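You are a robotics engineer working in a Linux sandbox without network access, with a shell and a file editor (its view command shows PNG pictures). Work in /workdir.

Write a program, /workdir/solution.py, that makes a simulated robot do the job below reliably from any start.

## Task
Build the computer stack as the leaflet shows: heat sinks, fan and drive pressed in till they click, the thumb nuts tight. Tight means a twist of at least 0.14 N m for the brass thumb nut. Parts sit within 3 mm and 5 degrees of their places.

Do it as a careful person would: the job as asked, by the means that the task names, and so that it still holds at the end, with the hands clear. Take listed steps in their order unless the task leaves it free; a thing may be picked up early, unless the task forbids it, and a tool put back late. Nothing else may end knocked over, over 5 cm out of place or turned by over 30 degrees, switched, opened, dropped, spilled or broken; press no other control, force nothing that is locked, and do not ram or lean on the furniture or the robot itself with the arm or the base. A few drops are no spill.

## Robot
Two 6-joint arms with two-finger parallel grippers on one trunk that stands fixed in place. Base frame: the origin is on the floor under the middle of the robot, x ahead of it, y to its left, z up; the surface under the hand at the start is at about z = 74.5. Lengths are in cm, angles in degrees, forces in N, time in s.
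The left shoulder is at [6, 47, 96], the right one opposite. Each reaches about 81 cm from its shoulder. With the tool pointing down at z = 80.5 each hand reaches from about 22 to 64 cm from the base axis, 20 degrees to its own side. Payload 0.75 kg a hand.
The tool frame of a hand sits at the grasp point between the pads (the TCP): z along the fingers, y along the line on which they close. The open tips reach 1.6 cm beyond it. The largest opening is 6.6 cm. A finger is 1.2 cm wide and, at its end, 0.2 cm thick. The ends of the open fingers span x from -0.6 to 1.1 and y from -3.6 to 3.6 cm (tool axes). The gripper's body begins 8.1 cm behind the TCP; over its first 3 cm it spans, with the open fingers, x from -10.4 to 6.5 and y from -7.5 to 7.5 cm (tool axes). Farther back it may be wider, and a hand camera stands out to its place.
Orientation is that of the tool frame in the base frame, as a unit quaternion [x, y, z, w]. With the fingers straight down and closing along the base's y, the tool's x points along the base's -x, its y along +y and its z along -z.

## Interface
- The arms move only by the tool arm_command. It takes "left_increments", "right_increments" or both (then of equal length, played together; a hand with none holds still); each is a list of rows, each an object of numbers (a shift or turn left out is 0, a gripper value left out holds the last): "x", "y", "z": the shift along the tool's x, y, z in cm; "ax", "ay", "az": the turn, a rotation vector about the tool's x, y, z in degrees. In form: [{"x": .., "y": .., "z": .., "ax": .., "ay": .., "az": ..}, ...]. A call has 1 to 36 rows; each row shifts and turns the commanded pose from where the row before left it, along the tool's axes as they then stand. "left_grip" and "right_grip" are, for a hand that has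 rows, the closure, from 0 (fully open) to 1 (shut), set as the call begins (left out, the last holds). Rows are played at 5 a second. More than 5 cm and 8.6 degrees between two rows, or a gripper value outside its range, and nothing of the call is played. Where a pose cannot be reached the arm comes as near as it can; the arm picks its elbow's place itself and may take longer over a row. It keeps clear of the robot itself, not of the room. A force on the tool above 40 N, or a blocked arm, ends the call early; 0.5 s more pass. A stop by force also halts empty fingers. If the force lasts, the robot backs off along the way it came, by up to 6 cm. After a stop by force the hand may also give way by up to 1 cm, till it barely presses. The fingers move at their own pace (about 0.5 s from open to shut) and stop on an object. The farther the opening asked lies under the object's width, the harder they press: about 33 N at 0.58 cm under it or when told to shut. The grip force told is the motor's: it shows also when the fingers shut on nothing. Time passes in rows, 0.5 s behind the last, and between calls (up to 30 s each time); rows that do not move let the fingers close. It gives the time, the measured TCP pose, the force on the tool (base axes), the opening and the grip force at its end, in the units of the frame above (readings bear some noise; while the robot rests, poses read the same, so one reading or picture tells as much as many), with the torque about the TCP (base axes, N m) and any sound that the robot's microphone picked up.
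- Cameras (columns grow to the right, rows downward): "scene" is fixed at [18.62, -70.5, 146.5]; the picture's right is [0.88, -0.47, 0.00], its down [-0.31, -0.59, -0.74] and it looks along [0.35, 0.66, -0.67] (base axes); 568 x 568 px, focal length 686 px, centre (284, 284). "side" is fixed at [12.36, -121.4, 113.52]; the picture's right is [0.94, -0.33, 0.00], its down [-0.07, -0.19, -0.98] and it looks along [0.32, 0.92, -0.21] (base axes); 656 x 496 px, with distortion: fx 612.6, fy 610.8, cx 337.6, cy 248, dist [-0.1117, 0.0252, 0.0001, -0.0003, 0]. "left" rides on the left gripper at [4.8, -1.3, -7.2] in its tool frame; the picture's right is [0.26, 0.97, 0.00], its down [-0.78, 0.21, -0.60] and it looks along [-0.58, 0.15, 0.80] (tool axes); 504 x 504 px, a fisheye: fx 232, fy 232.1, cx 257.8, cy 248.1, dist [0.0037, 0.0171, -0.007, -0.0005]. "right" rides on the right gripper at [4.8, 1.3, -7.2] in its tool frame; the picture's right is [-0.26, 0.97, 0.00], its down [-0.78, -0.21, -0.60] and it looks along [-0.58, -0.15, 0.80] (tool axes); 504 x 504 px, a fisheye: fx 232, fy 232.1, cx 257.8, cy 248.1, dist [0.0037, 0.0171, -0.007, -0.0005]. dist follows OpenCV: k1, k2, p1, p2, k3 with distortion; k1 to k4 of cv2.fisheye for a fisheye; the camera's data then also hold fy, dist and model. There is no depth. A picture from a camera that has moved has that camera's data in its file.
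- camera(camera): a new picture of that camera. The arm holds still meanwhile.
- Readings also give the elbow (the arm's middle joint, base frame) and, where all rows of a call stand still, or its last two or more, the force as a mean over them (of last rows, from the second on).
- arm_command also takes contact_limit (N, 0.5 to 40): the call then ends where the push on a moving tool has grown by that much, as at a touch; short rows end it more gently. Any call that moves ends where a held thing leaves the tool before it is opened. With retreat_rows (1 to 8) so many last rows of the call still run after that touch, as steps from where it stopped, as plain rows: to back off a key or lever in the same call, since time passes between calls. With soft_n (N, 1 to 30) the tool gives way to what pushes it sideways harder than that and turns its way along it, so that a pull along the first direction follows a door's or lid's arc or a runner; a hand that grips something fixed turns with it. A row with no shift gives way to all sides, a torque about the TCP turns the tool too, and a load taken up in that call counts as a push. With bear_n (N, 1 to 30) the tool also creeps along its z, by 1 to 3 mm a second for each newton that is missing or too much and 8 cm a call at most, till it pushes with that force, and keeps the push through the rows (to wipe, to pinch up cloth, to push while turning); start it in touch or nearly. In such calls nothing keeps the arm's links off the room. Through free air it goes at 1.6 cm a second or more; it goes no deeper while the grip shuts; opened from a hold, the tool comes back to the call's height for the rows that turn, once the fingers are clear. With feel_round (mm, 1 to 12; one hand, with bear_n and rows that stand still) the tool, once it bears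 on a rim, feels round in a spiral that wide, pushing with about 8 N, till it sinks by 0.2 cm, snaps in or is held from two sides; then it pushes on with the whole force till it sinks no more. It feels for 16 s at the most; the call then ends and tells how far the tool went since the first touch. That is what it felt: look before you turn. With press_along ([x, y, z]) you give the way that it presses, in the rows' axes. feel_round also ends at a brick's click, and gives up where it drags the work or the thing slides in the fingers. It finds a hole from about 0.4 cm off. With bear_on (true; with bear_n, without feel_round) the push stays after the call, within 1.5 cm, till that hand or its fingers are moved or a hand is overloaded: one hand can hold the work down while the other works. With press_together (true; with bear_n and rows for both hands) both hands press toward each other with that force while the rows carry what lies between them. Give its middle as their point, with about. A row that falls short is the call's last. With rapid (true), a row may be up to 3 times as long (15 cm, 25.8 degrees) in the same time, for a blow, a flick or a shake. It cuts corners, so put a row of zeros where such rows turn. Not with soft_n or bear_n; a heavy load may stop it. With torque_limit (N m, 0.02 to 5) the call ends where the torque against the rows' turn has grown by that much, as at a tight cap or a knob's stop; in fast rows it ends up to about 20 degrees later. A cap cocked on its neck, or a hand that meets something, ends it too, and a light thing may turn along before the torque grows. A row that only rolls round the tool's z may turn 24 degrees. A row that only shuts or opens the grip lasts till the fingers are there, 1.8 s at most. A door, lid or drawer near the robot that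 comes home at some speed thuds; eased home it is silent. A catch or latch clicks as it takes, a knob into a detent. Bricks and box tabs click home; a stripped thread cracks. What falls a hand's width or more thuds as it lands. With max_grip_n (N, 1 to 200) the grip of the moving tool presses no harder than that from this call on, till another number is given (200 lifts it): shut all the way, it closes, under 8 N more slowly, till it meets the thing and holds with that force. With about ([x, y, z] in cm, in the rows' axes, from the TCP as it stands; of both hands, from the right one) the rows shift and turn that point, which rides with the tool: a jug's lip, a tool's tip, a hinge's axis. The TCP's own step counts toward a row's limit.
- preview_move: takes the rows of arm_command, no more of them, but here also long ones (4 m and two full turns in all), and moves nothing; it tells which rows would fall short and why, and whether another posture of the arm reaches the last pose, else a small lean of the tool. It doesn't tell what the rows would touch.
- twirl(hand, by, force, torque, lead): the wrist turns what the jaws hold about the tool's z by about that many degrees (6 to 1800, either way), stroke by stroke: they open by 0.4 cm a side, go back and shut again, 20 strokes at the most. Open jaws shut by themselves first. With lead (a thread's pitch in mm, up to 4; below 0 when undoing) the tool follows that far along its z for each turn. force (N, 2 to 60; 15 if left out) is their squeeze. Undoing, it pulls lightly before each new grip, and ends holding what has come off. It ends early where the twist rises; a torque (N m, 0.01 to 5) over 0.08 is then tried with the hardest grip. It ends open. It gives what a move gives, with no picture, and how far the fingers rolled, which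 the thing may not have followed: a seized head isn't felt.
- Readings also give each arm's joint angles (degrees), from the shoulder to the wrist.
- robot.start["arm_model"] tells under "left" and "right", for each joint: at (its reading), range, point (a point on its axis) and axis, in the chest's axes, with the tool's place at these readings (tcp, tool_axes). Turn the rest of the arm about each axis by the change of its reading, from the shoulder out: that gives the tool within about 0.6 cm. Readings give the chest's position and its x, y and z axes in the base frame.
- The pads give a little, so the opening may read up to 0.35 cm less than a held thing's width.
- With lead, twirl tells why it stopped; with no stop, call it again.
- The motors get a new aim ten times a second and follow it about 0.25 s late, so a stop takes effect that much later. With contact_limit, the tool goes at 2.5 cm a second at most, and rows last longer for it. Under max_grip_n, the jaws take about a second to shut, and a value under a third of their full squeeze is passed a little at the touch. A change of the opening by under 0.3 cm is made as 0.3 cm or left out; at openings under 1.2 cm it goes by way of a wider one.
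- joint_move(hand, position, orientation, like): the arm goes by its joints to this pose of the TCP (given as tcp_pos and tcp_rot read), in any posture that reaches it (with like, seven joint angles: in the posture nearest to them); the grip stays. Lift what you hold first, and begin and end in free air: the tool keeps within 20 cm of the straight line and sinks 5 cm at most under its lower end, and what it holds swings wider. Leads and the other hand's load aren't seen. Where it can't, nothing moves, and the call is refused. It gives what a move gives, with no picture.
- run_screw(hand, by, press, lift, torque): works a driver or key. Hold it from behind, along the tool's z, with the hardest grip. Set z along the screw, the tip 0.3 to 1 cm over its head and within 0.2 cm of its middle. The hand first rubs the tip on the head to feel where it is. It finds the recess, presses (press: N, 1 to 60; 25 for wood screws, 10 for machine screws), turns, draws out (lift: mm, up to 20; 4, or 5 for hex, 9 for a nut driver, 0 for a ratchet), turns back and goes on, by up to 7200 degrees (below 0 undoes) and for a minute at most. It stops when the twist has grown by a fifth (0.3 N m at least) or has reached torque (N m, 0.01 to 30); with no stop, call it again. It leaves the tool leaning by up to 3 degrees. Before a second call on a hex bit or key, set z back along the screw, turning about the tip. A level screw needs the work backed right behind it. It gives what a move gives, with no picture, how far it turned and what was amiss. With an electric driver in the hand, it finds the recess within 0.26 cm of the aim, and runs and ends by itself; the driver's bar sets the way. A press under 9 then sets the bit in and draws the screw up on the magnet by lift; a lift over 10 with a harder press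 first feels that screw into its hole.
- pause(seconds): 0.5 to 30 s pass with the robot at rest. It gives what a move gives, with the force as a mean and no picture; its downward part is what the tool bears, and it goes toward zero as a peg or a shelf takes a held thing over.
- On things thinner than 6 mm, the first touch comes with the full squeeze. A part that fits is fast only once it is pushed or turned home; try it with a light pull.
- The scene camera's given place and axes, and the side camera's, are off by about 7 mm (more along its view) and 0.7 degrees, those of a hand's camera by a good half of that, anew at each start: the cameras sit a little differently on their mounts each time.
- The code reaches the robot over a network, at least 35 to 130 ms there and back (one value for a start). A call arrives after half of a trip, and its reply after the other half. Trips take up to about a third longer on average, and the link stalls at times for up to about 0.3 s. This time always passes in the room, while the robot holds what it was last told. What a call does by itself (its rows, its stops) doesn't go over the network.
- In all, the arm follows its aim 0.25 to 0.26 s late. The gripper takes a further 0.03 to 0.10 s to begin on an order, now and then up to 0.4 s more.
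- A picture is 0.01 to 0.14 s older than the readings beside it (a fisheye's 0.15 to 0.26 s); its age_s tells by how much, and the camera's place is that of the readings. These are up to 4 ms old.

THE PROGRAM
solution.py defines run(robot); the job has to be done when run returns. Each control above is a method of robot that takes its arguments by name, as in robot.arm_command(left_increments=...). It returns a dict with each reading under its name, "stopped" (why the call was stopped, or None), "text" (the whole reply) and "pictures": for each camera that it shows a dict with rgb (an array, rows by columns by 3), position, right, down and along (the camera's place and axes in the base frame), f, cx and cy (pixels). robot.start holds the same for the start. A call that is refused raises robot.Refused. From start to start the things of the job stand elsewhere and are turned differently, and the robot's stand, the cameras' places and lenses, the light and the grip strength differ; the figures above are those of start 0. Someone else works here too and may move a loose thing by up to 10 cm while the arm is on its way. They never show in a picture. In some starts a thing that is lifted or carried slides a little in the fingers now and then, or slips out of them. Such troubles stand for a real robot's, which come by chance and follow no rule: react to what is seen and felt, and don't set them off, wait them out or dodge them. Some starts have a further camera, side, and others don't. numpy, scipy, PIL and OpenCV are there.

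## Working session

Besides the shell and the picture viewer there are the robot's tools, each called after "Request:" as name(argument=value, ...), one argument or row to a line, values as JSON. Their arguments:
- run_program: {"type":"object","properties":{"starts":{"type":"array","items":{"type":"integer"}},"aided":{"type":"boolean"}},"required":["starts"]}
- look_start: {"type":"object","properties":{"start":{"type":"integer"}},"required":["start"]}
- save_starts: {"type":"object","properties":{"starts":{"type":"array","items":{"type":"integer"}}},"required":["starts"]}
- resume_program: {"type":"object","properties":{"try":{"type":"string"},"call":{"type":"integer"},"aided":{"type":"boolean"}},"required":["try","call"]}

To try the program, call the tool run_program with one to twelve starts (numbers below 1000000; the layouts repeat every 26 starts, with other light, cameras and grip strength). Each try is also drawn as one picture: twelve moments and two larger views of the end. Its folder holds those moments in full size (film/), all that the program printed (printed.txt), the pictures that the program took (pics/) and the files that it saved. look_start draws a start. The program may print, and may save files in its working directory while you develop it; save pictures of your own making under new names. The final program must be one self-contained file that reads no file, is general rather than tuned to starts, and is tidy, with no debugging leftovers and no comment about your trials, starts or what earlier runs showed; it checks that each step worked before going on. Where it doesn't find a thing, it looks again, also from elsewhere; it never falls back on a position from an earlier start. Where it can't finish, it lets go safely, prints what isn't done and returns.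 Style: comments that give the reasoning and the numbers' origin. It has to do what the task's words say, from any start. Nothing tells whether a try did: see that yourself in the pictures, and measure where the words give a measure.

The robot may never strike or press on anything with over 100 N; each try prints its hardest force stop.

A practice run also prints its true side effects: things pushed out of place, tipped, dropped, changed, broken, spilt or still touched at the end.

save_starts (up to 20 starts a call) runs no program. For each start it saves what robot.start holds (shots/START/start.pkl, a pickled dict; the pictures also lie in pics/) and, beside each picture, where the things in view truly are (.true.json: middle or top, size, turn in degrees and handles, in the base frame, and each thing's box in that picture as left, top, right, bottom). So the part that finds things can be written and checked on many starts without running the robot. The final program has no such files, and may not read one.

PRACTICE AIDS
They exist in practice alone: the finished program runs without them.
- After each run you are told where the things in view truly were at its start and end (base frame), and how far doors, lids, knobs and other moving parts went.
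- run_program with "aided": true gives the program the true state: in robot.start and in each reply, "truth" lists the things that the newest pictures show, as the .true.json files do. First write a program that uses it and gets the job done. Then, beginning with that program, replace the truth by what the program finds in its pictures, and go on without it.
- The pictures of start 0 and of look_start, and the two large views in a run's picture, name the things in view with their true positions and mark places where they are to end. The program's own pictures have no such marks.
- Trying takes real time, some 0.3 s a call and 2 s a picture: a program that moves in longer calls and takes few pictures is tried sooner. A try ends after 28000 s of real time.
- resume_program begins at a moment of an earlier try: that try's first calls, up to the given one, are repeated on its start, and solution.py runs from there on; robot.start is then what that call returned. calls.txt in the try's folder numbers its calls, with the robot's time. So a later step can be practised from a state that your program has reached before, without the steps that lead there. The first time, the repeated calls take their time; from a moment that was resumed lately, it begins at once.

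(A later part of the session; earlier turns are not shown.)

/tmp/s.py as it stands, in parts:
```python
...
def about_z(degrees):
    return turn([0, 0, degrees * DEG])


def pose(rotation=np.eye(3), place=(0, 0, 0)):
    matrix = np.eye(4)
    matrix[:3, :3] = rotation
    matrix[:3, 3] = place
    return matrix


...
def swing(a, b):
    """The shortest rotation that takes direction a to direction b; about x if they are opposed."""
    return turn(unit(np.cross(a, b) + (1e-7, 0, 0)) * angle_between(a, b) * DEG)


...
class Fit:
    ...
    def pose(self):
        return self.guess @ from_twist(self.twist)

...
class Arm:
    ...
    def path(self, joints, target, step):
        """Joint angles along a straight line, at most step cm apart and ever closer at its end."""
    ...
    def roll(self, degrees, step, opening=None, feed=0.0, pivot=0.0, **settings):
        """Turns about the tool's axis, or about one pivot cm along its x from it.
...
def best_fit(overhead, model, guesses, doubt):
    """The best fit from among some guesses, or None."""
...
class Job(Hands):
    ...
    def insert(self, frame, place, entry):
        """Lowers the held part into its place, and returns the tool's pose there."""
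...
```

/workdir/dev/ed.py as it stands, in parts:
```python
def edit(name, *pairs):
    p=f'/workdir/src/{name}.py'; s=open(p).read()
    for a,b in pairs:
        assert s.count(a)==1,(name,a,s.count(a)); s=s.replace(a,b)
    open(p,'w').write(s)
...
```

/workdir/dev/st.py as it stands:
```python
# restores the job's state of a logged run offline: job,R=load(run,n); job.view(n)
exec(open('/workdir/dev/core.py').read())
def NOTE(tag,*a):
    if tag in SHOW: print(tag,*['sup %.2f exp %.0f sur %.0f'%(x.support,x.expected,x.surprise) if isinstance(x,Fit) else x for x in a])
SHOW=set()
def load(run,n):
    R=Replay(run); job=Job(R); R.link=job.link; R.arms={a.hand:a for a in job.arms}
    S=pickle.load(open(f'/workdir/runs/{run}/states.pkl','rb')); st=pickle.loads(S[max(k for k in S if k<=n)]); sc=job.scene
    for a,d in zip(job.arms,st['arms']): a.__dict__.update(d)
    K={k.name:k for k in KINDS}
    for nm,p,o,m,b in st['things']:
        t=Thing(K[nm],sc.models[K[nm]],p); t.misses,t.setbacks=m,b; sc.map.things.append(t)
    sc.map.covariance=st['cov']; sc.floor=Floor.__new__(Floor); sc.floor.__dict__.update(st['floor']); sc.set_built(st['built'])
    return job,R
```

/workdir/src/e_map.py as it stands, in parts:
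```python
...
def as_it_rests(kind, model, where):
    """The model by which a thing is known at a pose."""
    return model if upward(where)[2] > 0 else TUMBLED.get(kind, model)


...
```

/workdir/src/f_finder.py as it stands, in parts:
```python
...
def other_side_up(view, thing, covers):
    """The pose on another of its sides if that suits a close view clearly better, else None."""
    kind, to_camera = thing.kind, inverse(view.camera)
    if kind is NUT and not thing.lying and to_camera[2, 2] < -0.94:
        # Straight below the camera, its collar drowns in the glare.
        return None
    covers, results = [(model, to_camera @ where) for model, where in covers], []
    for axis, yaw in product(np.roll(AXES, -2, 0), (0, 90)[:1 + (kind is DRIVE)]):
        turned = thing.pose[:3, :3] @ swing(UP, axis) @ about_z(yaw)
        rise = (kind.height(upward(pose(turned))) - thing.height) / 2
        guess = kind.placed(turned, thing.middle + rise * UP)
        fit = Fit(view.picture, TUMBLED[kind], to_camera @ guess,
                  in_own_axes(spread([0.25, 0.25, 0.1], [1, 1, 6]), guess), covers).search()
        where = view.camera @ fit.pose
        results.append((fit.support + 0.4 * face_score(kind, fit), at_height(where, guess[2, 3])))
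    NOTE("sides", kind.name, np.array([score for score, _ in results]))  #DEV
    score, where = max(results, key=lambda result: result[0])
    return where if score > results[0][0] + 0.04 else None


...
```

```bash
cd /workdir && cat src/h_plan.py
```

```text
# ---------------------------------------------------------------------------
# Planning: grasps, free places and ways that touch nothing
# ---------------------------------------------------------------------------

# The left arm builds, because the boards wait on its side. With the fingers straight down
# it can work, and hover over the posts, up to this distance from its shoulder.
UPRIGHT_REACH = 57.0

# How high above a part's underside the fingers' ends take it. They stay above the sockets'
# rims (0.5 and 0.4 cm) and reach 0.5 cm below the long boards.
GRIP_HEIGHT = {MAIN: 0.95, ADDON: -0.5, PANEL: -0.45, FAN: 0.62, DRIVE: 0.62, LARGE_SINK: 0.85,
               SMALL_SINK: 0.75, LONG_SPACER: 1.9, SHORT_SPACER: 1.2, NUT: 0.5}
PLAY = 1.2   # how much wider than a thing the fingers open round it
OVER_POSTS = POST_TOP + 1.3   # the height at which a part's underside passes over the frame


def hand_points(opening):
    """Points on the fingers and on the gripper's body, in the tool's axes."""
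    depth, along, across = np.meshgrid([0, 0.3, 0.6, 1, 1.5, 2, 2.6, 3.3, 4, 4.8, 5.6, 6.5],
                                       np.linspace(0, 1, 8), np.linspace(0, 1, 4))
    finger = np.stack([-0.12 - 0.365 * depth + along * (0.97 + 0.565 * depth),
                       opening / 2 + 0.1 * depth + across * (0.24 + 0.33 * depth),
                       TIP - depth], -1).reshape(-1, 3)
    body = np.stack(np.meshgrid(np.linspace(-10.4, 6.5, 12), np.linspace(-7.5, 7.5, 11),
                                [-8.1, -12, -16]), -1).reshape(-1, 3)
    outside = (body[:, 2] > -9) | (np.abs(body[:, 0] + 1.95) > 8)
    return np.vstack([finger, finger * (1, -1, 1), body[outside]])


def load_points(load):
    """Points on a held thing, in the tool's axes."""
    if load is None:
        return np.zeros((0, 3))
    shares = np.stack(np.meshgrid(*[np.linspace(-0.5, 0.5, 9)] * 2, [0, 1]), -1).reshape(-1, 3)
    return apply(load.pose, shares * load.kind.size)


def distances(mask):
    """For each cell, the distance to the nearest one of a mask."""
    return cv2.distanceTransform((~mask).astype(np.uint8), cv2.DIST_L2, 5) * CELL


class Obstacles:
    """The height of everything on the table, widened by a near, a fair and a good margin."""

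    MARGINS, COSTS = (0.25, 0.5, 1.25), (40, 4, 1.5)

    def __init__(self, scene, but=(), also=()):
        self.heights = scene.floor.heights.copy()
        for thing in but:
            # What a thing rests on, the rack or the peg plate, isn't in the way of its grasp.
            # If nothing else helps, the fingers also feel their way down beside those.
            if thing.kind is MAIN or not thing.on_table or thing.setbacks > 1:
                near = distances(footprint(thing)) < max(2.5, 2.0 * thing.setbacks)
                self.heights[near & (self.heights < 2)] = 0
        for thing in [*scene.map.things, *also]:
            if thing not in but:
                raise_heights(self.heights, thing.model, thing.pose)
        # Nothing is set down beyond the tape, nor round a lost frame. That may have been
        # moved by 10 cm, and reaches 9 cm from its middle.
        self.taboo = ~scene.floor.own
        if scene.frame_is_lost():
            self.taboo |= np.linalg.norm(GRID - scene.frame_was[:2], axis=-1) < 19
        self.layers = np.dstack([cv2.dilate(self.heights, disc(margin / CELL))
                                 for margin in self.MARGINS])

    def cost(self, tool, points):
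        points = apply(tool, points)
        depths = (at_cells(self.layers, points) + TABLE - points[:, 2:]).max(0)
        return np.clip(depths / 0.3 + 0.3, 0, 1) @ self.COSTS

    def safe_height(self, tool, points):
        """The TCP's height at which the points pass 1 cm over everything."""
        points = apply(tool, points)
        return tool[2, 3] + 1.0 + (at_cells(self.layers, points)[:, 2] + TABLE - points[:, 2]).max()

    def spots(self, kind, builder, keep_out):
        """Free places for a part, 1.5 cm apart, with a cost for crowded and for far ones."""
        room = np.minimum(distances((self.heights > 0) | self.taboo), distances(keep_out) + 1.5)
        room = room[::6, ::6].ravel() - length(kind.size[:2]) / 2
        spots = GRID[::6, ::6].reshape(-1, 2)
        reach = np.linalg.norm(spots - builder.shoulder[:2], axis=1)
        costs = 1.5 * np.maximum(3.5 - room, 0) + np.where(reach < UPRIGHT_REACH - 1, 0, reach / 3)
        usable = (room > (0.6 if kind in BOARDS else 1.2)) & (reach > 28) & (reach < 66)
        return spots[usable], costs[usable]


class Option:
    """A pose for an arm's tool, the width between its fingers there, and its cost."""

    def __init__(self, arm, tool, width, cost):
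        self.arm, self.tool, self.width, self.cost = arm, tool, width, cost

    @property
    def opening(self):
        return min(self.width + PLAY, FULL_OPENING)


def best_option(options, obstacles, limit=30, sequel=None):
    """The cheapest option, with the costs of its clearance, posture and sequel; or None.

    Those three costs together must stay under the limit.
    """
    best = None
    for option in sorted(options, key=lambda option: option.cost):
        allowed = min(limit, best.cost - option.cost) if best else limit
        if allowed <= 0:
            break
        if option.arm.reaches(option.tool):
            more = obstacles.cost(option.tool, hand_points(option.opening))
            if more < allowed:
                more += option.arm.strain(option.tool)
            if more < allowed and sequel:
                more += sequel(option)
            if more < allowed:
                option.cost += more
                best = option
    return best


def pinch(stance, yaw, lean=0.0, side=0.0):
    """The tool's pose with the middle between the fingers' ends at a stance's origin."""
    rotation = tool_rotation(yaw, lean, side)
    # A leaning pad meets an upright side a little behind its end.
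    return stance @ pose(rotation, -rotation @ (PAD_X, 0, TIP) + (
        about_z(yaw) @ (0.3 * np.sin(lean * DEG), 0, 0)))


def tip_height(tool, opening):
    """How high over the table the lowest corner of the fingers' ends is."""
    corners = list(product((-0.12, 0.85), (-opening / 2, opening / 2), [TIP]))
    return apply(tool, corners)[:, 2].min() - TABLE


def port_grasps(thing, builder):
    """The main board lies too flat for its edges, so it is taken by its ports.

    That is across the middle one if possible, else across the right one or along all three.
    """
    for x, along, width, cost in ((-0.85, 0, 1.6, 0), (0.75, 0, 1.6, 2), (-0.95, 90, 4.8, 3)):
        stance = thing.pose @ shift(x, -2.1, GRIP_HEIGHT[MAIN])
        for yaw, lean, side in product((0, 180), range(-32, 33, 8), range(-20, 21, 5)):
            tool = pinch(stance, along + yaw, lean, side)
            yield Option(builder, tool, width, cost + (abs(lean) + 3 * abs(side)) / 8
                         + angle_between(tool[:3, 2], -UP) / 20)


def long_board_grasps(thing, builder):
    """Grasps across its long edges, as deep as the table allows.

    The add-on board is too thin for that on the bare table, but has a header in its middle.
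    """
    kind, depth = thing.kind, GRIP_HEIGHT[thing.kind]
    for yaw, lean, side in product((0, 180), range(-16, 17, 4), (0, -2.5, 2.5, -5, 5)):
        cost = (abs(lean) + 3 * abs(side)) / 4
        for x in (0, -1.5, 1.5, -3, 3):
            tool = pinch(thing.pose @ shift(x, 0, depth), yaw, lean, side)
            rise = max(0.08 - tip_height(tool, FULL_OPENING), 0)
            if depth + rise < (0.18 if kind is PANEL else -0.1):
                yield Option(builder, shift(z=rise) @ tool, kind.size[1],
                             cost + 3 * abs(x) + 20 * rise)
        if kind is ADDON:
            yield Option(builder, pinch(thing.pose @ shift(0.6, 0, 0.45), yaw, lean, side), 3.6,
                         cost + 10)


def can_point_up(direction):
    """Whether the tool can lean so that a direction in its axes points up.

    Beyond -44 and 60 degrees the gripper's body would meet the table before the fingers.
    """
    return abs(direction[1]) < 0.7 and -44 < heading(-direction[[2, 0]]) < 60


def tumbled_grasps(thing, arms, righting=True):
    """Grasps of a part that lies on its side or upside down.

    The righting ones lean so far, one way or the other, that the hand can give it
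    a quarter turn toward upright. The others only serve to move it.
    """
    kind, axis = thing.kind, thing.pose[:3, 2]
    square = about_z(heading(axis if thing.lying else thing.pose[:3, 0]))
    # A hold a little toward its top keeps the fingers off the table once it is upright.
    middle = thing.middle + 0.2 * axis * (thing.lying and kind not in SPACERS)
    for yaw, lean in product(range(0, 360, 90 if thing.lying or kind.period else 30),
                             (-37, 53) if righting else range(-25, 36, 10)):
        depth = min(0.15, thing.height / 2 - 0.12 - 0.5 * np.sin(abs(lean) * DEG))
        tool = pinch(pose(square, middle - depth * UP), yaw, lean)
        own = tool[:3, :3].T @ thing.pose[:3, :3]
        width = kind.size[np.abs(own[1]).argmax()]
        ends = (own[:, 2], -own[:, 2])[:1 + (kind in SPACERS)]
        if not (righting and thing.lying) or any(map(can_point_up, ends)):
            # Held across its longer side, a part is turned about that and doesn't stand on end.
            cost = (8 if righting else 35) + abs(lean) / 20 + abs(kind.size[:2].max() - width) * 2
            yield from (Option(arm, tool, width, cost) for arm in arms)


def part_grasps(thing, arms, spots, spot_costs):
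    """Upright grasps of the building arm are the cheapest; all others go by way of a spot."""
    kind = thing.kind
    if not thing.upright:
        # If it is hemmed in, it is first laid down where there is more room.
        yield from tumbled_grasps(thing, arms)
        yield from tumbled_grasps(thing, arms, righting=False)
        return
    for arm, lean in product(arms, (0, -10, *range(8, 51, 6))):
        # The part is set down with the lean with which it was taken, which adds to the reach.
        near = np.linalg.norm(spots - arm.shoulder[:2], axis=1) < (
            ARM_LENGTH - 2 + HAND_LENGTH * np.sin(abs(lean) * DEG))
        detour = 6 + abs(lean) / 10 + spot_costs[near].min(initial=40)
        height = max(GRIP_HEIGHT[kind], 0.25 + 0.5 * np.sin(abs(lean) * DEG))
        for yaw in range(0, 360, 15):
            askew = abs(wrap(yaw, 90)) if kind.period else 0
            width = np.abs(about_z(yaw)[:2, 1]) @ kind.size[:2] if kind.period else kind.size[0]
            tool = pinch(thing.pose @ shift(z=height), yaw, lean)
            if arm is arms[0] and lean == askew == 0:
                # The wrist is to spin a nut, so that is taken near the wrist's axis.
                yield Option(arm, tool @ shift((PAD_X - 0.08) * (kind is NUT)), width, 0)
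            elif askew < (20 if kind is DRIVE else 40):
                yield Option(arm, tool, width, detour + askew / 4)


def favour(options, near, tried):
    """Adds costs for turning away from the pose near, if given, and for repeating failed tries."""
    def alike(a, b):
        # The trace of the turn between them is 1 + 2 cos of its angle, here of 18 degrees.
        return (a[:3, :3] * b[:3, :3]).sum() > 2.9

    for option in options:
        option.cost += 10 * sum(alike(tool, option.tool) for tool in tried)
        option.cost += 8 * (near is not None and not alike(near, option.tool))
        yield option


def best_grasp(scene, thing, keep_out=NOWHERE, but=(), also=(), near=None, place=None):
    """The best way to take a thing, or None. Other things may be thought away, or added.

    If it is to go to a place in the frame, a grasp must also let the hand get there.
    """
    def seating(grasp):
        load = Load(thing, inverse(grasp.tool) @ thing.pose, grasp.width)
        if grasp.arm is not arms[0] or not load.sits_well:
            return 0
        seat = best_seat(grasp.arm, load, frames[0], place, obstacles)
        return min(seat.cost / 10, 5) if seat else np.inf

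    arms, obstacles = scene.map.arms, Obstacles(scene, (thing, *but), also)
    frames = scene.all_of(FRAME) if place and thing.kind.period else []
    if thing.kind in BOARDS:
        options = (port_grasps if thing.kind is MAIN else long_board_grasps)(thing, arms[0])
    else:
        options = part_grasps(thing, arms, *obstacles.spots(thing.kind, arms[0], keep_out))
    return best_option(favour(options, near, thing.tried), obstacles, sequel=frames and seating)


def best_resting_place(scene, arm, keep_out=NOWHERE):
    """The best way to set the held thing on free table, or None.

    It is to rest as nearly upright as the hand can lean, and so that it can be turned on.
    """
    def righting(option):
        thing = Thing(load.kind, load.model, option.tool @ load.pose)
        return 0 if best_option(tumbled_grasps(thing, scene.map.arms), obstacles, 8) else np.inf

    load, obstacles, arm_at = arm.load, Obstacles(scene), arm.tool[:2, 3]
    up = max((axis for axis in AXES if can_point_up(load.pose[:3, :3] @ axis)),
             key=lambda axis: axis[2] - 0.1 * load.pose[2, :3] @ axis)
    rest = load.kind.placed(swing(up, UP), load.kind.height(up) / 2 * UP)
    turned = [pose(about_z(yaw)) @ rest @ inverse(load.pose) for yaw in range(0, 360, 30)]
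    spots = zip(*obstacles.spots(load.kind, scene.map.arms[0], keep_out))
    return best_option((Option(arm, shift(*spot, TABLE) @ tool, arm.opening,
                               cost + length(spot - arm_at) / 15)
                        for spot, cost in spots for tool in turned), obstacles,
                       sequel=up[2] < 1 and righting)


def best_seat(arm, load, frame, place, obstacles):
    """The best pose of the tool that puts its load at a place in the frame, or None."""
    options = []
    for yaw in range(0, 360, load.kind.period or 15):
        tool = frame.pose @ pose(about_z(yaw), place) @ inverse(load.pose)
        # The camera should hang over the frame's middle, from where it sees most of it.
        aside = angle_between(tool[:3, 0] * (1, 1, 0), (frame.middle - tool[:3, 3]) * (1, 1, 0))
        option = Option(arm, tool, load.width - 0.3, aside / 60 * (load.kind not in BOARDS))
        option.seat = pose(about_z(yaw), place)
        if arm.reaches(shift(z=OVER_POSTS - place[2]) @ tool):
            options.append(option)
    return best_option(options, obstacles, 200)


def presses(arm, frame, kind, place):
    """The tool's poses with the fingers' ends on the top of a part in its place."""
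    top = frame.pose @ shift(*place) @ shift(z=kind.size[2])
    stance, opening, yaws = top, 0.0, range(0, 360, 15)
    if kind is SMALL_SINK:
        # Its socket lies beyond the studs, so the main board would tip. The other finger
        # holds that down by the large sink, which is 4.2 cm away and 0.2 cm higher.
        stance = top @ pose(turn((0, 3.8 * DEG, 0))) @ shift(-2.1, 0.1)
        opening, yaws = 4.0, (-90, 90)
    for yaw in yaws:
        tool = pinch(stance, yaw)
        yield Option(arm, tool, opening - PLAY, angle_between(tool[:3, 0], arm.tool[:3, 0]) / 60)


def out_of_reach(where, builder):
    """How far the farthest post of a frame at this pose lies beyond the upright reach."""
    posts = apply(where, [(x, y, 0) for x, y in POSTS])
    return np.linalg.norm(posts[:, :2] - builder.shoulder[:2], axis=1).max() - UPRIGHT_REACH


def finished_stack(where):
    """The room that the stack will take at this pose, with 0.5 cm to spare."""
    stack = Thing(FRAME, Model(), where)
    stack.model.block(0, 0, 0, PLATE_TOP, 8.0, 4.7)
    stack.model.block(0, 0, 0, PANEL_LEVEL + 1.5, 7.1, 3.6)
    return stack


def lane(grasp):
    """The table over which the hand, in this grasp, is lower than the finished stack."""
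    points = apply(grasp.tool, hand_points(grasp.opening))
    low = points[points[:, 2] < TABLE + PANEL_LEVEL + 2]
    return fill_hull(np.zeros(NOWHERE.shape, np.uint8), cells(low)) > 0


def pulled(where, post, way):
    """The frame's pose after a post has been pulled some way.

    Friction acts some 7 cm from the frame's middle, so it swings in behind the post.
    """
    for step in np.tile(way / 5, (5, 1)):
        lever = where[:3, :3] @ (*post, 0)
        spin = turn(np.cross(lever, step) / (7.0 ** 2 + lever @ lever))
        where = pose(spin @ where[:3, :3], where[:3, 3] + lever + step - spin @ lever)
    return where


def in_lanes(where, gaps):
    """Whether the stack would stand in a lane. gaps holds the cells' distances from them."""
    outline = [(x, y, 0) for x in np.linspace(-7.1, 7.1, 9) for y in (-3.6, 0, 3.6)]
    return at_cells(gaps, apply(where, outline)).min() < 1.5


class Pull:
    """A straight pull on one post: its way, the frame's pose at its end and the table swept."""

    PLATE = np.array([(-7.5, -4.2, 0), (7.5, -4.2, 0), (7.5, 4.2, 0), (-7.5, 4.2, 0)])

    def __init__(self, grasp, way, end, swept, cost):
        self.grasp, self.way, self.end, self.swept = grasp, way, end, swept > 0
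        self.cost, self.parts = grasp.cost + length(way) / 2 + cost, []


def pulls_along(frame, post, grasp, direction, gaps):
    """The pull in one direction that brings the frame within reach and out of the lanes.

    While it is out of reach, one that leaves it in a lane will also do, and at worst
    a short one that brings it nearer and turns it for the next.
    """
    end, swept = frame.pose, np.zeros(NOWHERE.shape, np.uint8)
    too_far = out_of_reach(end, grasp.arm) > 0
    for gone in range(1, 35):
        end = pulled(end, post, direction)
        # The farther it goes, the less sure its turn is.
        margin = np.sign(Pull.PLATE) * min(0.25 * gone, 1.2)
        fill_hull(swept, cells(apply(end, Pull.PLATE + margin)))
        beyond = out_of_reach(end, grasp.arm) + 1.5
        if beyond < 0 and not in_lanes(end, gaps):
            yield Pull(grasp, direction * gone, end, swept, 0)
            return
        if too_far and (beyond < 0 or gone == 7):
            yield Pull(grasp, direction * gone, end, swept, 100 + 10 * max(beyond, 0))
            too_far = beyond >= 0


def post_grasp(scene, frame, post):
    """The best grasp of a post, as low as the parts on it allow, so that the frame doesn't tip."""
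    rest = Thing(FRAME, Model(), frame.pose)
    rest.model.solids = frame.model.solids[(frame.model.solids[:, :2] != post).any(1)
                                           | (frame.model.solids[:, 3] < POST_TOP - 0.5)]
    obstacles = Obstacles(scene, [frame], [rest])
    level = min(at_cells(obstacles.heights, apply(frame.pose, (*post, 0))) + 1.0, POST_TOP - 0.3)
    capped = any(kind is NUT and place[:2] == post for kind, place, _ in STEPS[:scene.built])
    stance, width = frame.pose @ shift(*post, level), NUT.size[0] if capped else 0.55
    return best_option([Option(scene.map.arms[0], pinch(stance, yaw, lean), width, lean / 8)
                        for yaw in range(0, 360, 15) for lean in range(0, 36, 5)], obstacles)


def plan_pull(scene, frame, gaps):
    """The best pull, with the parts that lie in its way; or None."""
    others = [(thing, footprint(thing)) for thing in scene.map.things if thing is not frame]
    fixed = scene.floor.heights > 0
    for thing in scene.all_of(FRAME, MAIN):
        fixed &= ~grown(footprint(thing), 1.0 / CELL) | (scene.floor.heights > 1.5)
    fixed |= ~scene.floor.own & ~grown(footprint(frame), 0.5 / CELL)
    inward, best = heading(scene.map.arms[0].shoulder - frame.middle), None
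    for post in POSTS:
        grasp = post_grasp(scene, frame, post)
        for swerve in range(-104, 105, 8) if grasp else ():
            for pull in pulls_along(frame, post, grasp, about_z(inward + swerve)[:, 0], gaps):
                pull.parts = [thing for thing, cover in others if (cover & pull.swept).any()]
                pull.cost += 10 * np.count_nonzero(fixed & pull.swept) * CELL ** 2 + sum(
                    {MAIN: 15, ADDON: np.inf, PANEL: np.inf}.get(thing.kind, 6)
                    for thing in pull.parts)
                if pull.cost < (best.cost if best else np.inf):
                    best = pull
    return best
```

```bash
cd /workdir && cat src/c_models.py | sed -n 1,247p
```

```text
# ---------------------------------------------------------------------------
# The parts. Sizes are in cm, measured by fitting these models to close-ups.
# Each part's origin lies in the middle of its underside. The frame's x runs to
# the right in the leaflet, with the orange stripe in front (at -y).
# ---------------------------------------------------------------------------

PLATE_TOP = 1.13
POST_TOP = 7.42
POSTS = [(-5.6, -2.2), (5.6, -2.2), (-5.6, 2.2), (5.6, 2.2)]
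STUDS = [(-3.8, -2.3), (2.0, -2.3), (-3.8, 2.3), (2.0, 2.3)]
BOARD = 0.16                      # thickness of the two circuit boards
MAIN_LEVEL = PLATE_TOP + 0.55     # undersides above the table, once built
ADDON_LEVEL = PLATE_TOP + 3.0
PANEL_LEVEL = ADDON_LEVEL + BOARD + 2.2


def frame_model():
    model = Model()
    model.rectangle(0, 0, PLATE_TOP, 7.5, 4.2, BRIGHT, corner=0.6)
    model.block(0, 0, 0, PLATE_TOP, 7.5, 4.2)
    model.rectangle(0, -3.645, PLATE_TOP, 6.58, 0.335, WARM)
    for x, y in POSTS:
        model.rod(x, y, PLATE_TOP + 0.3, POST_TOP - 0.5, 0.275, DARK, count=14)
        model.drum(x, y, PLATE_TOP, POST_TOP - 0.4, 0.275)
        model.circle(x, y, POST_TOP, 0.19, EITHER, count=10)
    for x, y in STUDS:
        model.drum(x, y, PLATE_TOP, MAIN_LEVEL, 0.29)
        for z in (PLATE_TOP, MAIN_LEVEL - 0.05):
            model.circle(x, y, z, 0.29, WARM, count=12, weight=0.7)
    return model


def add_socket(model, x, y, height, half_x, half_y):
    """A white rim, 0.225 thick, on a board."""
    model.rectangle(x, y, BOARD + height, half_x, half_y, BRIGHT)
    model.rectangle(x, y, BOARD + height, half_x - 0.225, half_y - 0.225, DARK, weight=0.4)
    for side in (-1, 1):
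        model.block(x + side * (half_x - 0.11), y, BOARD, BOARD + height, 0.11, half_y)
        model.block(x, y + side * (half_y - 0.11), BOARD, BOARD + height, half_x, 0.11)


def main_model():
    model = Model()
    model.rectangle(0, 0, BOARD, 4.4, 2.9, DARK, corner=0.4)
    model.block(0, 0, 0, BOARD, 4.4, 2.9)
    for x, y in STUDS:
        model.circle(x, y, BOARD, 0.324, WARM + BRIGHT / 2, count=12)
    add_socket(model, -1.0, 1.0, 0.5, 1.55, 1.55)
    add_socket(model, 3.2, 0.2, 0.5, 0.95, 0.95)
    for x, half, height in ((-2.55, 0.8, 1.35), (-0.85, 0.7, 1.55), (0.75, 0.7, 1.55)):
        model.rectangle(x, -2.1, BOARD + height, half, 0.8, BRIGHT)
        model.block(x, -2.1, BOARD, BOARD + height, half, 0.8)
    return model


def addon_model():
    model = Model()
    model.rectangle(0, 0, BOARD, 6.4, 2.95, PURPLE, corner=0.4)
    model.block(0, 0, 0, BOARD, 6.4, 2.95)
    for x, y in POSTS:
        model.circle(x, y, BOARD, 0.496, YELLOW, count=14)
        model.circle(x, y, BOARD, 0.32, DARK / 2 - YELLOW, count=12)
    model.circle(-2.3, 0, BOARD, 1.738, YELLOW, count=36)
    add_socket(model, -2.3, 0, 0.4, 2.25, 2.25)
    add_socket(model, 2.7, 0, 0.4, 1.35, 2.35)
    model.block(0.6, 0, BOARD, BOARD + 0.82, 0.25, 1.8)
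    return model


def slots_model():
    """The panel's slots. Over the frame's plate, which is as white, they show better than it."""
    model = Model()
    for x, side in product(np.arange(-5, 6) * 0.7, (-1, 1)):
        edge = x + side * 0.133
        model.line((edge, -1.4, 0.3), (edge, 1.4, 0.3), (-side, 0, 0), DARK, 0.7, count=5)
        model.line((x - 0.03, side * 1.66, 0.3), (x + 0.03, side * 1.66, 0.3),
                   (0, -side, 0), DARK, count=1)
    return model


def panel_model():
    model = slots_model()
    model.rectangle(0, 0, 0.3, 6.4, 2.95, BRIGHT, corner=0.4)
    model.block(0, 0, 0, 0.3, 6.4, 2.95)
    for x, y in POSTS:
        model.circle(x, y, 0.3, 0.335, DARK, count=14)
    return model


def spacer_model(height, look):
    model = Model(step=0.17)
    model.tube(0.7, 0.32, height, look, (look, look))
    return model


def nut_model(underside=BRASS):
    """A knurled head on a narrow collar. Its top may glare white, and its bore be lit."""
    head, model = Model(step=0.17), Model()
    head.tube(0.955, 0.305, 0.9, BRASS, (underside, EITHER), bore_weight=0.4)
    model.include(head, z=0.3)
    model.drum(0, 0, 0, 0.3, 0.55)
    return model


def finned_model(half_x, half_y, height, look, teeth, foot=0.0):
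    """A block with pins or fins. The drive's stands on a black board, its foot."""
    body, model = Model(step=0.15), Model()
    body.box(half_x, half_y, height - foot, look, teeth=teeth)
    model.include(body, z=foot)
    model.solids[:, 2] = 0
    return model


def fan_model():
    model = Model()
    model.box(2.0, 2.0, 1.2, DARK, corner=0.25)
    model.circle(0, 0, 1.2, 0.68, BRIGHT, count=24)
    for x in (-1.6, 1.6):
        for y in (-1.6, 1.6):
            model.circle(x, y, 1.2, 0.14, DARK, count=6, weight=0.5)
    return model


def tumbled_model(kind):
    """A part's bare outline. Its sides and its underside may glare, or be of another colour."""
    if kind is NUT:
        model = nut_model(EITHER)
        model.circle(0, 0, 0, 0.55, EITHER, weight=0.5)
        model.circle(0, 0, 0, 0.305, DARK, count=14, weight=0.6)
    else:
        model = Model(step=0.15)
        model.box(*kind.size / (2, 2, 1), EITHER, corner=0.25 * (kind is FAN))
    return model


def probes(kind):
    """Rows of points on a part's faces, with the face's normal and whether the row is patterned.

    Rows across pins or fins are, and so is one that hops between the fan's frame and its
    label, or between the drive's body and its foot. Every second point lies about half
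    a pin's pitch farther on.
    """
    half, axes = kind.size / 2, np.eye(3)
    run, hop = np.linspace(-0.8, 0.8, 17)[:, None], (np.arange(17) // 2 % 2)[:, None]
    if kind is FAN:
        for x, y, side in product((-1, 1), repeat=3):
            row = np.where(hop, (1.2 * x, 1.8 * y, 0), (0.3 * x, 0.3 * y, 0))
            yield row + (1 + side) * half * UP, side * UP, side > 0
    elif kind is not NUT:
        rising = (0.09 + 0.5 * hop if kind is DRIVE else 1.3 * half[2] + 0.45 * run) * UP
        for along, side, share in product((0, 1), (-1, 1), (0.25, 0.6, 0.85)):
            row, normal = run * axes[along] * min(half[along], 1), side * axes[1 - along]
            toothed = kind is not DRIVE or along == 0
            yield row + (share * normal + 2 * UP) * half, UP, toothed
            yield row + share * normal * half, -UP, False
            yield row + (normal + (1 + share) * UP) * half, normal, toothed
            yield rising + (normal + side * share * axes[along]) * half, normal, kind is DRIVE


# The fingers are V-shaped blades. Their ends are 1 cm wide, and the middle of
# an end lies a little toward the camera from the tool's axis.
TIP = 1.64
PAD_X = 0.36
FULL_OPENING = 6.6


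def finger_model(opening):
    """The three edges of each finger that its camera sees against the room."""
    model = Model()
    for side in (-1, 1):
        inner = side * opening / 2
        model.line((0.76, inner, TIP), (-0.04, inner, TIP), (0, side, -1), DARK, 2, count=8)
        model.line((-0.12, inner, TIP), (-2.546, inner + side * 0.672, -5), (1, 0, 0), DARK,
                   count=40)
        model.line((0.845, inner + side * 0.234, TIP), (1.575, inner + side * 1.796, -2),
                   (-1, 0, 0), DARK, count=25)
    return model


def finger_hulls(opening):
    """Corners of convex pieces, in the tool's axes, that cover the fingers."""
    blade = [(0.85, 0, TIP), (0.85, 0.24, TIP), (-0.12, 0, TIP), (-0.12, 0.24, TIP),
             (-2.8, 0.7, -5.7), (-2.8, 2.6, -5.7), (1.95, 0.55, -3.8), (1.95, 2.6, -3.8)]
    knuckle = [(x, y, z) for x, z in ((1.7, -3.7), (2.7, -4.2), (3.1, -5.2), (2.7, -8.5),
                                      (-2.5, -8.5), (-2.5, -5.5)) for y in (0.6, 3.0)]
    return [(np.array(piece) + (0, opening / 2, 0)) * (1, side, 1)
            for piece in (blade, knuckle) for side in (-1, 1)]


class Kind:
    """A sort of thing: its model, its size, how many there are and how it repeats.

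    period is the turn in degrees after which it looks the same (0 if round).
    colour names its class of pixels, and hues the range its blob's hue lies in.
    """

    def __init__(self, name, model, size, count, period, colour=None, hues=(-180, 180)):
        self.name, self.model, self.size = name, model, np.array(size, float)
        self.count, self.period, self.colour, self.hues = count, period, colour, hues

    def height(self, up):
        """How high it is with one of its own axes pointing up."""
        return np.abs(up) @ self.size

    def placed(self, rotation, middle):
        return pose(rotation, middle) @ shift(z=-self.size[2] / 2)

    def turned(self, rotation):
        """A turn about its middle, in its own axes."""
        return self.placed(rotation, self.size[2] / 2 * UP)


FRAME = Kind("frame", frame_model(), (15, 8.4, POST_TOP), 1, 360, "warm", (12, 39))
MAIN = Kind("main board", main_model(), (8.8, 5.8, 1.7), 1, 360, "dark")
ADDON = Kind("add-on board", addon_model(), (12.8, 5.9, 1.0), 1, 360, "purple")
PANEL = Kind("top panel", panel_model(), (12.8, 5.9, 0.3), 1, 180, "striped")
FAN = Kind("fan", fan_model(), (4, 4, 1.2), 1, 90, "dark")
DRIVE = Kind("drive", finned_model(1.1, 2.1, 1.2, RED, (5, 0), 0.18), (2.2, 4.2, 1.2), 1, 180,
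             "red")
LARGE_SINK = Kind("large heat sink", finned_model(1.3, 1.3, 1.6, BLUE, (7, 7)), (2.6, 2.6, 1.6), 1,
                  90, "blue")
SMALL_SINK = Kind("small heat sink", finned_model(0.7, 0.7, 1.4, WARM, (4, 4)), (1.4, 1.4, 1.4), 1,
                  90, "warm", (10, 28))
LONG_SPACER = Kind("long spacer", spacer_model(3.0, DARK), (1.4, 1.4, 3.0), 4, 0, "dark")
SHORT_SPACER = Kind("short spacer", spacer_model(2.2, YELLOW), (1.4, 1.4, 2.2), 4, 0,
                    "warm", (38, 70))
NUT = Kind("thumb nut", nut_model(), (1.9, 1.9, 1.2), 4, 0, "warm", (28, 48))
BOARDS = (MAIN, ADDON, PANEL)
SPACERS = (LONG_SPACER, SHORT_SPACER)
SMALL_PARTS = (FAN, DRIVE, LARGE_SINK, SMALL_SINK, LONG_SPACER, SHORT_SPACER, NUT)
KINDS = (FRAME, ADDON, PANEL, MAIN) + SMALL_PARTS
SNAPPING = (LARGE_SINK, SMALL_SINK, FAN, DRIVE)
TUMBLED = {kind: tumbled_model(kind) for kind in (*SNAPPING, NUT)}

# The leaflet's steps: the part, its place in the frame's axes, and the height at which its
# underside meets the pins, the socket's rim or the post that guides it there.
ON_MAIN, ON_ADDON = MAIN_LEVEL + BOARD, ADDON_LEVEL + BOARD
STEPS = ([(MAIN, (0, 0, MAIN_LEVEL), MAIN_LEVEL + 0.5),
          (LARGE_SINK, (-1.0, 1.0, ON_MAIN + 0.1), ON_MAIN + 0.5),
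          (SMALL_SINK, (3.2, 0.2, ON_MAIN + 0.1), ON_MAIN + 0.5)]
         + [(LONG_SPACER, (x, y, PLATE_TOP), POST_TOP) for x, y in POSTS]
         + [(ADDON, (0, 0, ADDON_LEVEL), POST_TOP),
            (FAN, (-2.3, 0, ON_ADDON), ON_ADDON + 0.4),
            (DRIVE, (2.7, 0, ON_ADDON), ON_ADDON + 0.4)]
         + [(SHORT_SPACER, (x, y, ON_ADDON), POST_TOP) for x, y in POSTS]
         + [(PANEL, (0, 0, PANEL_LEVEL), POST_TOP)]
         + [(NUT, (x, y, PANEL_LEVEL + 0.3), POST_TOP) for x, y in POSTS])
```

```bash
cd /workdir && cat runs/038_start105/printed.txt | head -40; grep -n "nut" runs/038_start105/notes.txt | awk -F: '$1>0' | tail -60 | cut -c1-170; cat /tmp/j5.py | head -50
```

```text
main board: the drive slipped out of the fingers
main board: the thumb nut slipped out of the fingers
main board: the thumb nut slipped out of the fingers
large heat sink: the large heat sink slipped out of the fingers
thumb nut: the thumb nut slipped out of the fingers
thumb nut: the thumb nut isn't where it was
thumb nut: the thumb nut isn't where it was
thumb nut: the thumb nut slipped out of the fingers
thumb nut: the thumb nut isn't where it was
thumb nut: the thumb nut isn't where it was
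thumb nut: the thumb nut isn't where it was
thumb nut: the thumb nut isn't where it was
thumb nut: the thumb nut isn't where it was
thumb nut: the thumb nut isn't where it was
not done: thumb nut
calls 1263 sim 2450 real 3175 cpu 531 mem 292
1804:1122 t2083 ring thumb nut 0.97
1805:1122 t2083 trouble the thumb nut isn't where it was
1811:1128 t2105 track thumb nut sup 0.16 exp 40 sur 0 False
1812:1128 t2105 new thumb nut sup 0.60 exp 45 sur 0 0.90 37.55 [36.71  3.14 75.53]
1813:1128 t2105 ring thumb nut 1.00
1814:1128 t2105 trouble the thumb nut isn't where it was
1828:1151 t2142 track thumb nut sup 0.73 exp 43 sur 0 True
1832:1151 t2142 track thumb nut sup 0.71 exp 40 sur 0 True
1834:1151 t2142 track thumb nut sup 0.63 exp 41 sur 0 True
1835:1151 t2142 nudged thumb nut sup 0.66 exp 43 sur 1 [-0.28  0.28 -0.08][ 0.6  0.  -0. ]
1836:1151 t2142 track thumb nut sup 0.66 exp 43 sur 1 True
1841:1155 t2177 track thumb nut sup 0.55 exp 39 sur 13 True
1842:1155 t2177 sides thumb nut [0.55 0.36 0.3 ][22.6 17.1 19.8]
1843:1155 t2177 grasp left thumb nut [37.24  2.99 75.43] 41.40 15.00
1849:1161 t2186 load thumb nut sup 0.47 exp 25 sur 1 [ 0.05 -0.02  0.4 ][ 0.2 -8.7 -0.5] [-0.88 -0.02  1.68]
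1851:1163 t2202 load thumb nut sup 0.60 exp 24 sur 1 [ 0.17  0.   -0.57][ 0.1  7.6 -0.4] [-0.48 -0.01  1.22]
1853:1163 t2202 rest left thumb nut [49.3  19.98 75.45] 0.10
1861:1172 t2223 track thumb nut sup 0.66 exp 41 sur 1 True
1862:1172 t2223 sides thumb nut [0.66 0.32 0.33][27.8 22.7 20.1]
1863:1172 t2223 grasp left thumb nut [49.   20.07 75.45] 11.53 37.00
1872:1180 t2238 trouble the thumb nut slipped out of the fingers
1875:1182 t2245 new thumb nut sup 0.47 exp 40 sur 1 0.75 36.78 [48.7  20.06 74.35]
1878:1184 t2252 new thumb nut sup 0.58 exp 40 sur 0 0.73 37.78 [48.71 20.25 74.52]
1881:1187 t2264 new thumb nut sup 0.46 exp 40 sur 1 0.68 37.90 [48.57 20.03 74.39]
1895:1211 t2307 new thumb nut sup 0.43 exp 47 sur 2 0.60 39.70 [48.08 20.21 75.22]
1898:1211 t2307 new thumb nut sup 0.60 exp 40 sur 1 0.73 36.94 [48.76 20.05 74.33]
1899:1211 t2307 new thumb nut sup 0.53 exp 40 sur 1 0.74 36.95 [48.75 20.22 74.42]
1901:1211 t2307 new thumb nut sup 0.59 exp 40 sur 0 0.73 38.13 [48.75 20.26 74.44]
1903:1211 t2307 new thumb nut sup 0.52 exp 40 sur 0 0.57 38.35 [48.82 20.18 74.47]
1908:1214 t2332 new thumb nut sup 0.55 exp 30 sur 0 0.70 37.68 [48.74 20.09 74.52]
1911:1216 t2339 new thumb nut sup 0.58 exp 40 sur 0 0.77 36.99 [48.71 20.24 74.47]
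1912:1216 t2339 ring thumb nut 0.96
1915:1218 t2344 track thumb nut sup 0.20 exp 40 sur 1 False
1916:1218 t2344 new thumb nut sup 0.38 exp 43 sur 1 0.93 37.13 [48.34 20.68 75.37]
1917:1218 t2344 trouble the thumb nut isn't where it was
1920:1220 t2350 track thumb nut sup 0.44 exp 40 sur 2 True
1923:1222 t2355 track thumb nut sup 0.30 exp 40 sur 1 False
1924:1222 t2355 new thumb nut sup 0.27 exp 40 sur 1 0.79 36.71 [48.79 20.05 74.33]
1925:1222 t2355 trouble the thumb nut isn't where it was
1928:1224 t2358 track thumb nut sup 0.40 exp 40 sur 1 True
1931:1226 t2363 track thumb nut sup 0.34 exp 40 sur 0 False
1932:1226 t2363 new thumb nut sup 0.33 exp 40 sur 1 0.77 36.77 [48.78 20.05 74.36]
1933:1226 t2363 trouble the thumb nut isn't where it was
1947:1249 t2399 track thumb nut sup 0.29 exp 40 sur 1 False
1948:1249 t2399 new thumb nut sup 0.48 exp 41 sur 2 0.52 37.47 [48.12 20.59 75.6 ]
1951:1249 t2399 track thumb nut sup 0.60 exp 40 sur 0 True
1952:1249 t2399 track thumb nut sup 0.49 exp 40 sur 1 True
1954:1249 t2399 track thumb nut sup 0.59 exp 40 sur 1 True
1956:1249 t2399 track thumb nut sup 0.61 exp 40 sur 1 True
1961:1252 t2426 track thumb nut sup 0.30 exp 40 sur 1 False
1962:1252 t2426 new thumb nut sup 0.29 exp 40 sur 1 0.75 36.97 [48.73 20.07 74.37]
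1963:1252 t2426 trouble the thumb nut isn't where it was
1966:1254 t2429 track thumb nut sup 0.45 exp 40 sur 1 True
1969:1256 t2434 track thumb nut sup 0.30 exp 40 sur 0 False
1970:1256 t2434 new thumb nut sup 0.31 exp 40 sur 2 0.77 36.86 [48.79 20.06 74.29]
1971:1256 t2434 trouble the thumb nut isn't where it was
1974:1258 t2439 track thumb nut sup 0.44 exp 40 sur 0 True
1977:1260 t2443 track thumb nut sup 0.32 exp 40 sur 0 False
1978:1260 t2443 new thumb nut sup 0.31 exp 40 sur 1 0.77 36.72 [48.8  20.04 74.34]
1979:1260 t2443 trouble the thumb nut isn't where it was
# finder on tumbled parts: remove it from the map, discover in the d25 views, then track in the close ones
exec(open('/workdir/dev/st.py').read())
S=pickle.load(open('/tmp/tumset.pkl','rb')); K={k.name:k for k in KINDS}
seen=set(); _bf=best_fit
def best_fit(o,m,g,d):
    f=_bf(o,m,g,d)
    if m in (NUT.model,TUMBLED[NUT]): print('   ',upward(g[0])[2],'%.2f %.0f'%(f.support,f.expected),end='')
    return f
def NOTE(t,*a):
    if t=='new' and 'nut' in a[0]: print(' new %.2f ov %.2f hue %.0f'%(a[1].support,a[2],a[3]))
for s in S:
    if (s['run'],s['n0']) in seen: continue
    seen.add((s['run'],s['n0'])); k=K[s['kind']]; P=s['pose']
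    tilt=int(s['tilt'][0]) if s['tilt'] else {-1:0,0:90,1:180}[int(upward(P)[2])]
    if tilt!=90 or k is not NUT: continue
    true=P@k.turned(DOWN); job,R=load(s['run'],s['n0']); sc=job.scene; sc.upset.add(k)
    t=min(sc.map.things,key=lambda t:length(t.middle-apply(P,k.size[2]/2*UP))); sc.map.remove(t); res=[]
    for x in [x for x in S if (x['run'],x['n0'])==(s['run'],s['n0'])]:
        sc.update(R.view(x['n']),search=True)
        c=[a for a in sc.map.things if length(a.middle-t.middle)<2]
        res.append('-' if not c else ('%.0f'%angle_between(c[0].pose[:3,2],true[:3,2]))+'m'*c[0].misses+('' if c[0].kind is k else c[0].kind.name)+'/%.1f'%(c[0].middle[2]-t.middle[2]))
    print(s['run'][-2:],s['n0'],k.name,tilt,res,flush=True)
```

```bash
cd /workdir && cp -r src /tmp/src_038 && cat dev/ed.py && grep -n "def as_it_rests" -A12 src/e_map.py && python - <<'E'
import sys; sys.path.insert(0,'dev')
from ed import *
edit('f_finder',
('''    best = None
    for guesses in filter(None, rounds):
        fit = best_fit(blob.overhead, as_it_rests(kind, model, guesses[0]), guesses, doubt)
        if best is None or fit.support > best.support + 0.1:
            best = fit
        if best.support > 0.62:
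            break
    return best
''','''    best, record = None, -np.inf
    for guesses in filter(None, rounds):
        fit = best_fit(blob.overhead, as_it_rests(kind, model, guesses[0]), guesses, doubt)
        # A nut's edges fit it fairly on any side, but only the right one covers its blob.
        overlap = blob.overlap(kind.model, blob.overhead.camera @ fit.pose, visible) if (
            kind is NUT) else 1.0
        if fit.support + 2 * overlap > record + 0.1:
            best, record = fit, fit.support + 2 * overlap
        if fit is best and fit.support > 0.62 and overlap > 0.8:
            break
    return best
'''),
('''    for axis, yaw in product(np.roll(AXES, -2, 0), (0, 90)[:1 + (kind is DRIVE)]):
        turned = thing.pose[:3, :3] @ swing(UP, axis) @ about_z(yaw)
''','''    for axis, yaw in product(np.roll(AXES, -2, 0), {DRIVE: (0, 90), NUT: (0, 30, 60)}.get(kind, [0])):
        turned = about_z(yaw) @ thing.pose[:3, :3] @ swing(UP, axis)
'''))
E
grep -n "^AXES" -A2 src/*.py
```

```text
def edit(name, *pairs):
    p=f'/workdir/src/{name}.py'; s=open(p).read()
    for a,b in pairs:
        assert s.count(a)==1,(name,a,s.count(a)); s=s.replace(a,b)
    open(p,'w').write(s)
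def between(name,a,b,new):
    p=f'/workdir/src/{name}.py'; s=open(p).read(); i=s.index(a); j=s.index(b,i) if b else len(s)
    open(p,'w').write(s[:i]+new+s[j:])
37:def as_it_rests(kind, model, where):
38-    """The model by which a thing is known at a pose."""
39-    return model if upward(where)[2] > 0 else TUMBLED.get(kind, model)
40-
41-
42-class Thing:
43-    """The frame or a loose part, with its true pose in the base frame."""
44-
45-    def __init__(self, kind, model, where):
46-        self.kind, self.model, self.pose = kind, model, where
47-        self.radius = length(kind.size) / 2
48-        self.misses = self.setbacks = 0   # views that didn't show it; failed tries to take it
49-        self.tried = []                   # the tool's poses in those tries
src/a_geometry.py:15:AXES = np.vstack([np.eye(3), -np.eye(3)])
src/a_geometry.py-16-
src/a_geometry.py-17-
```

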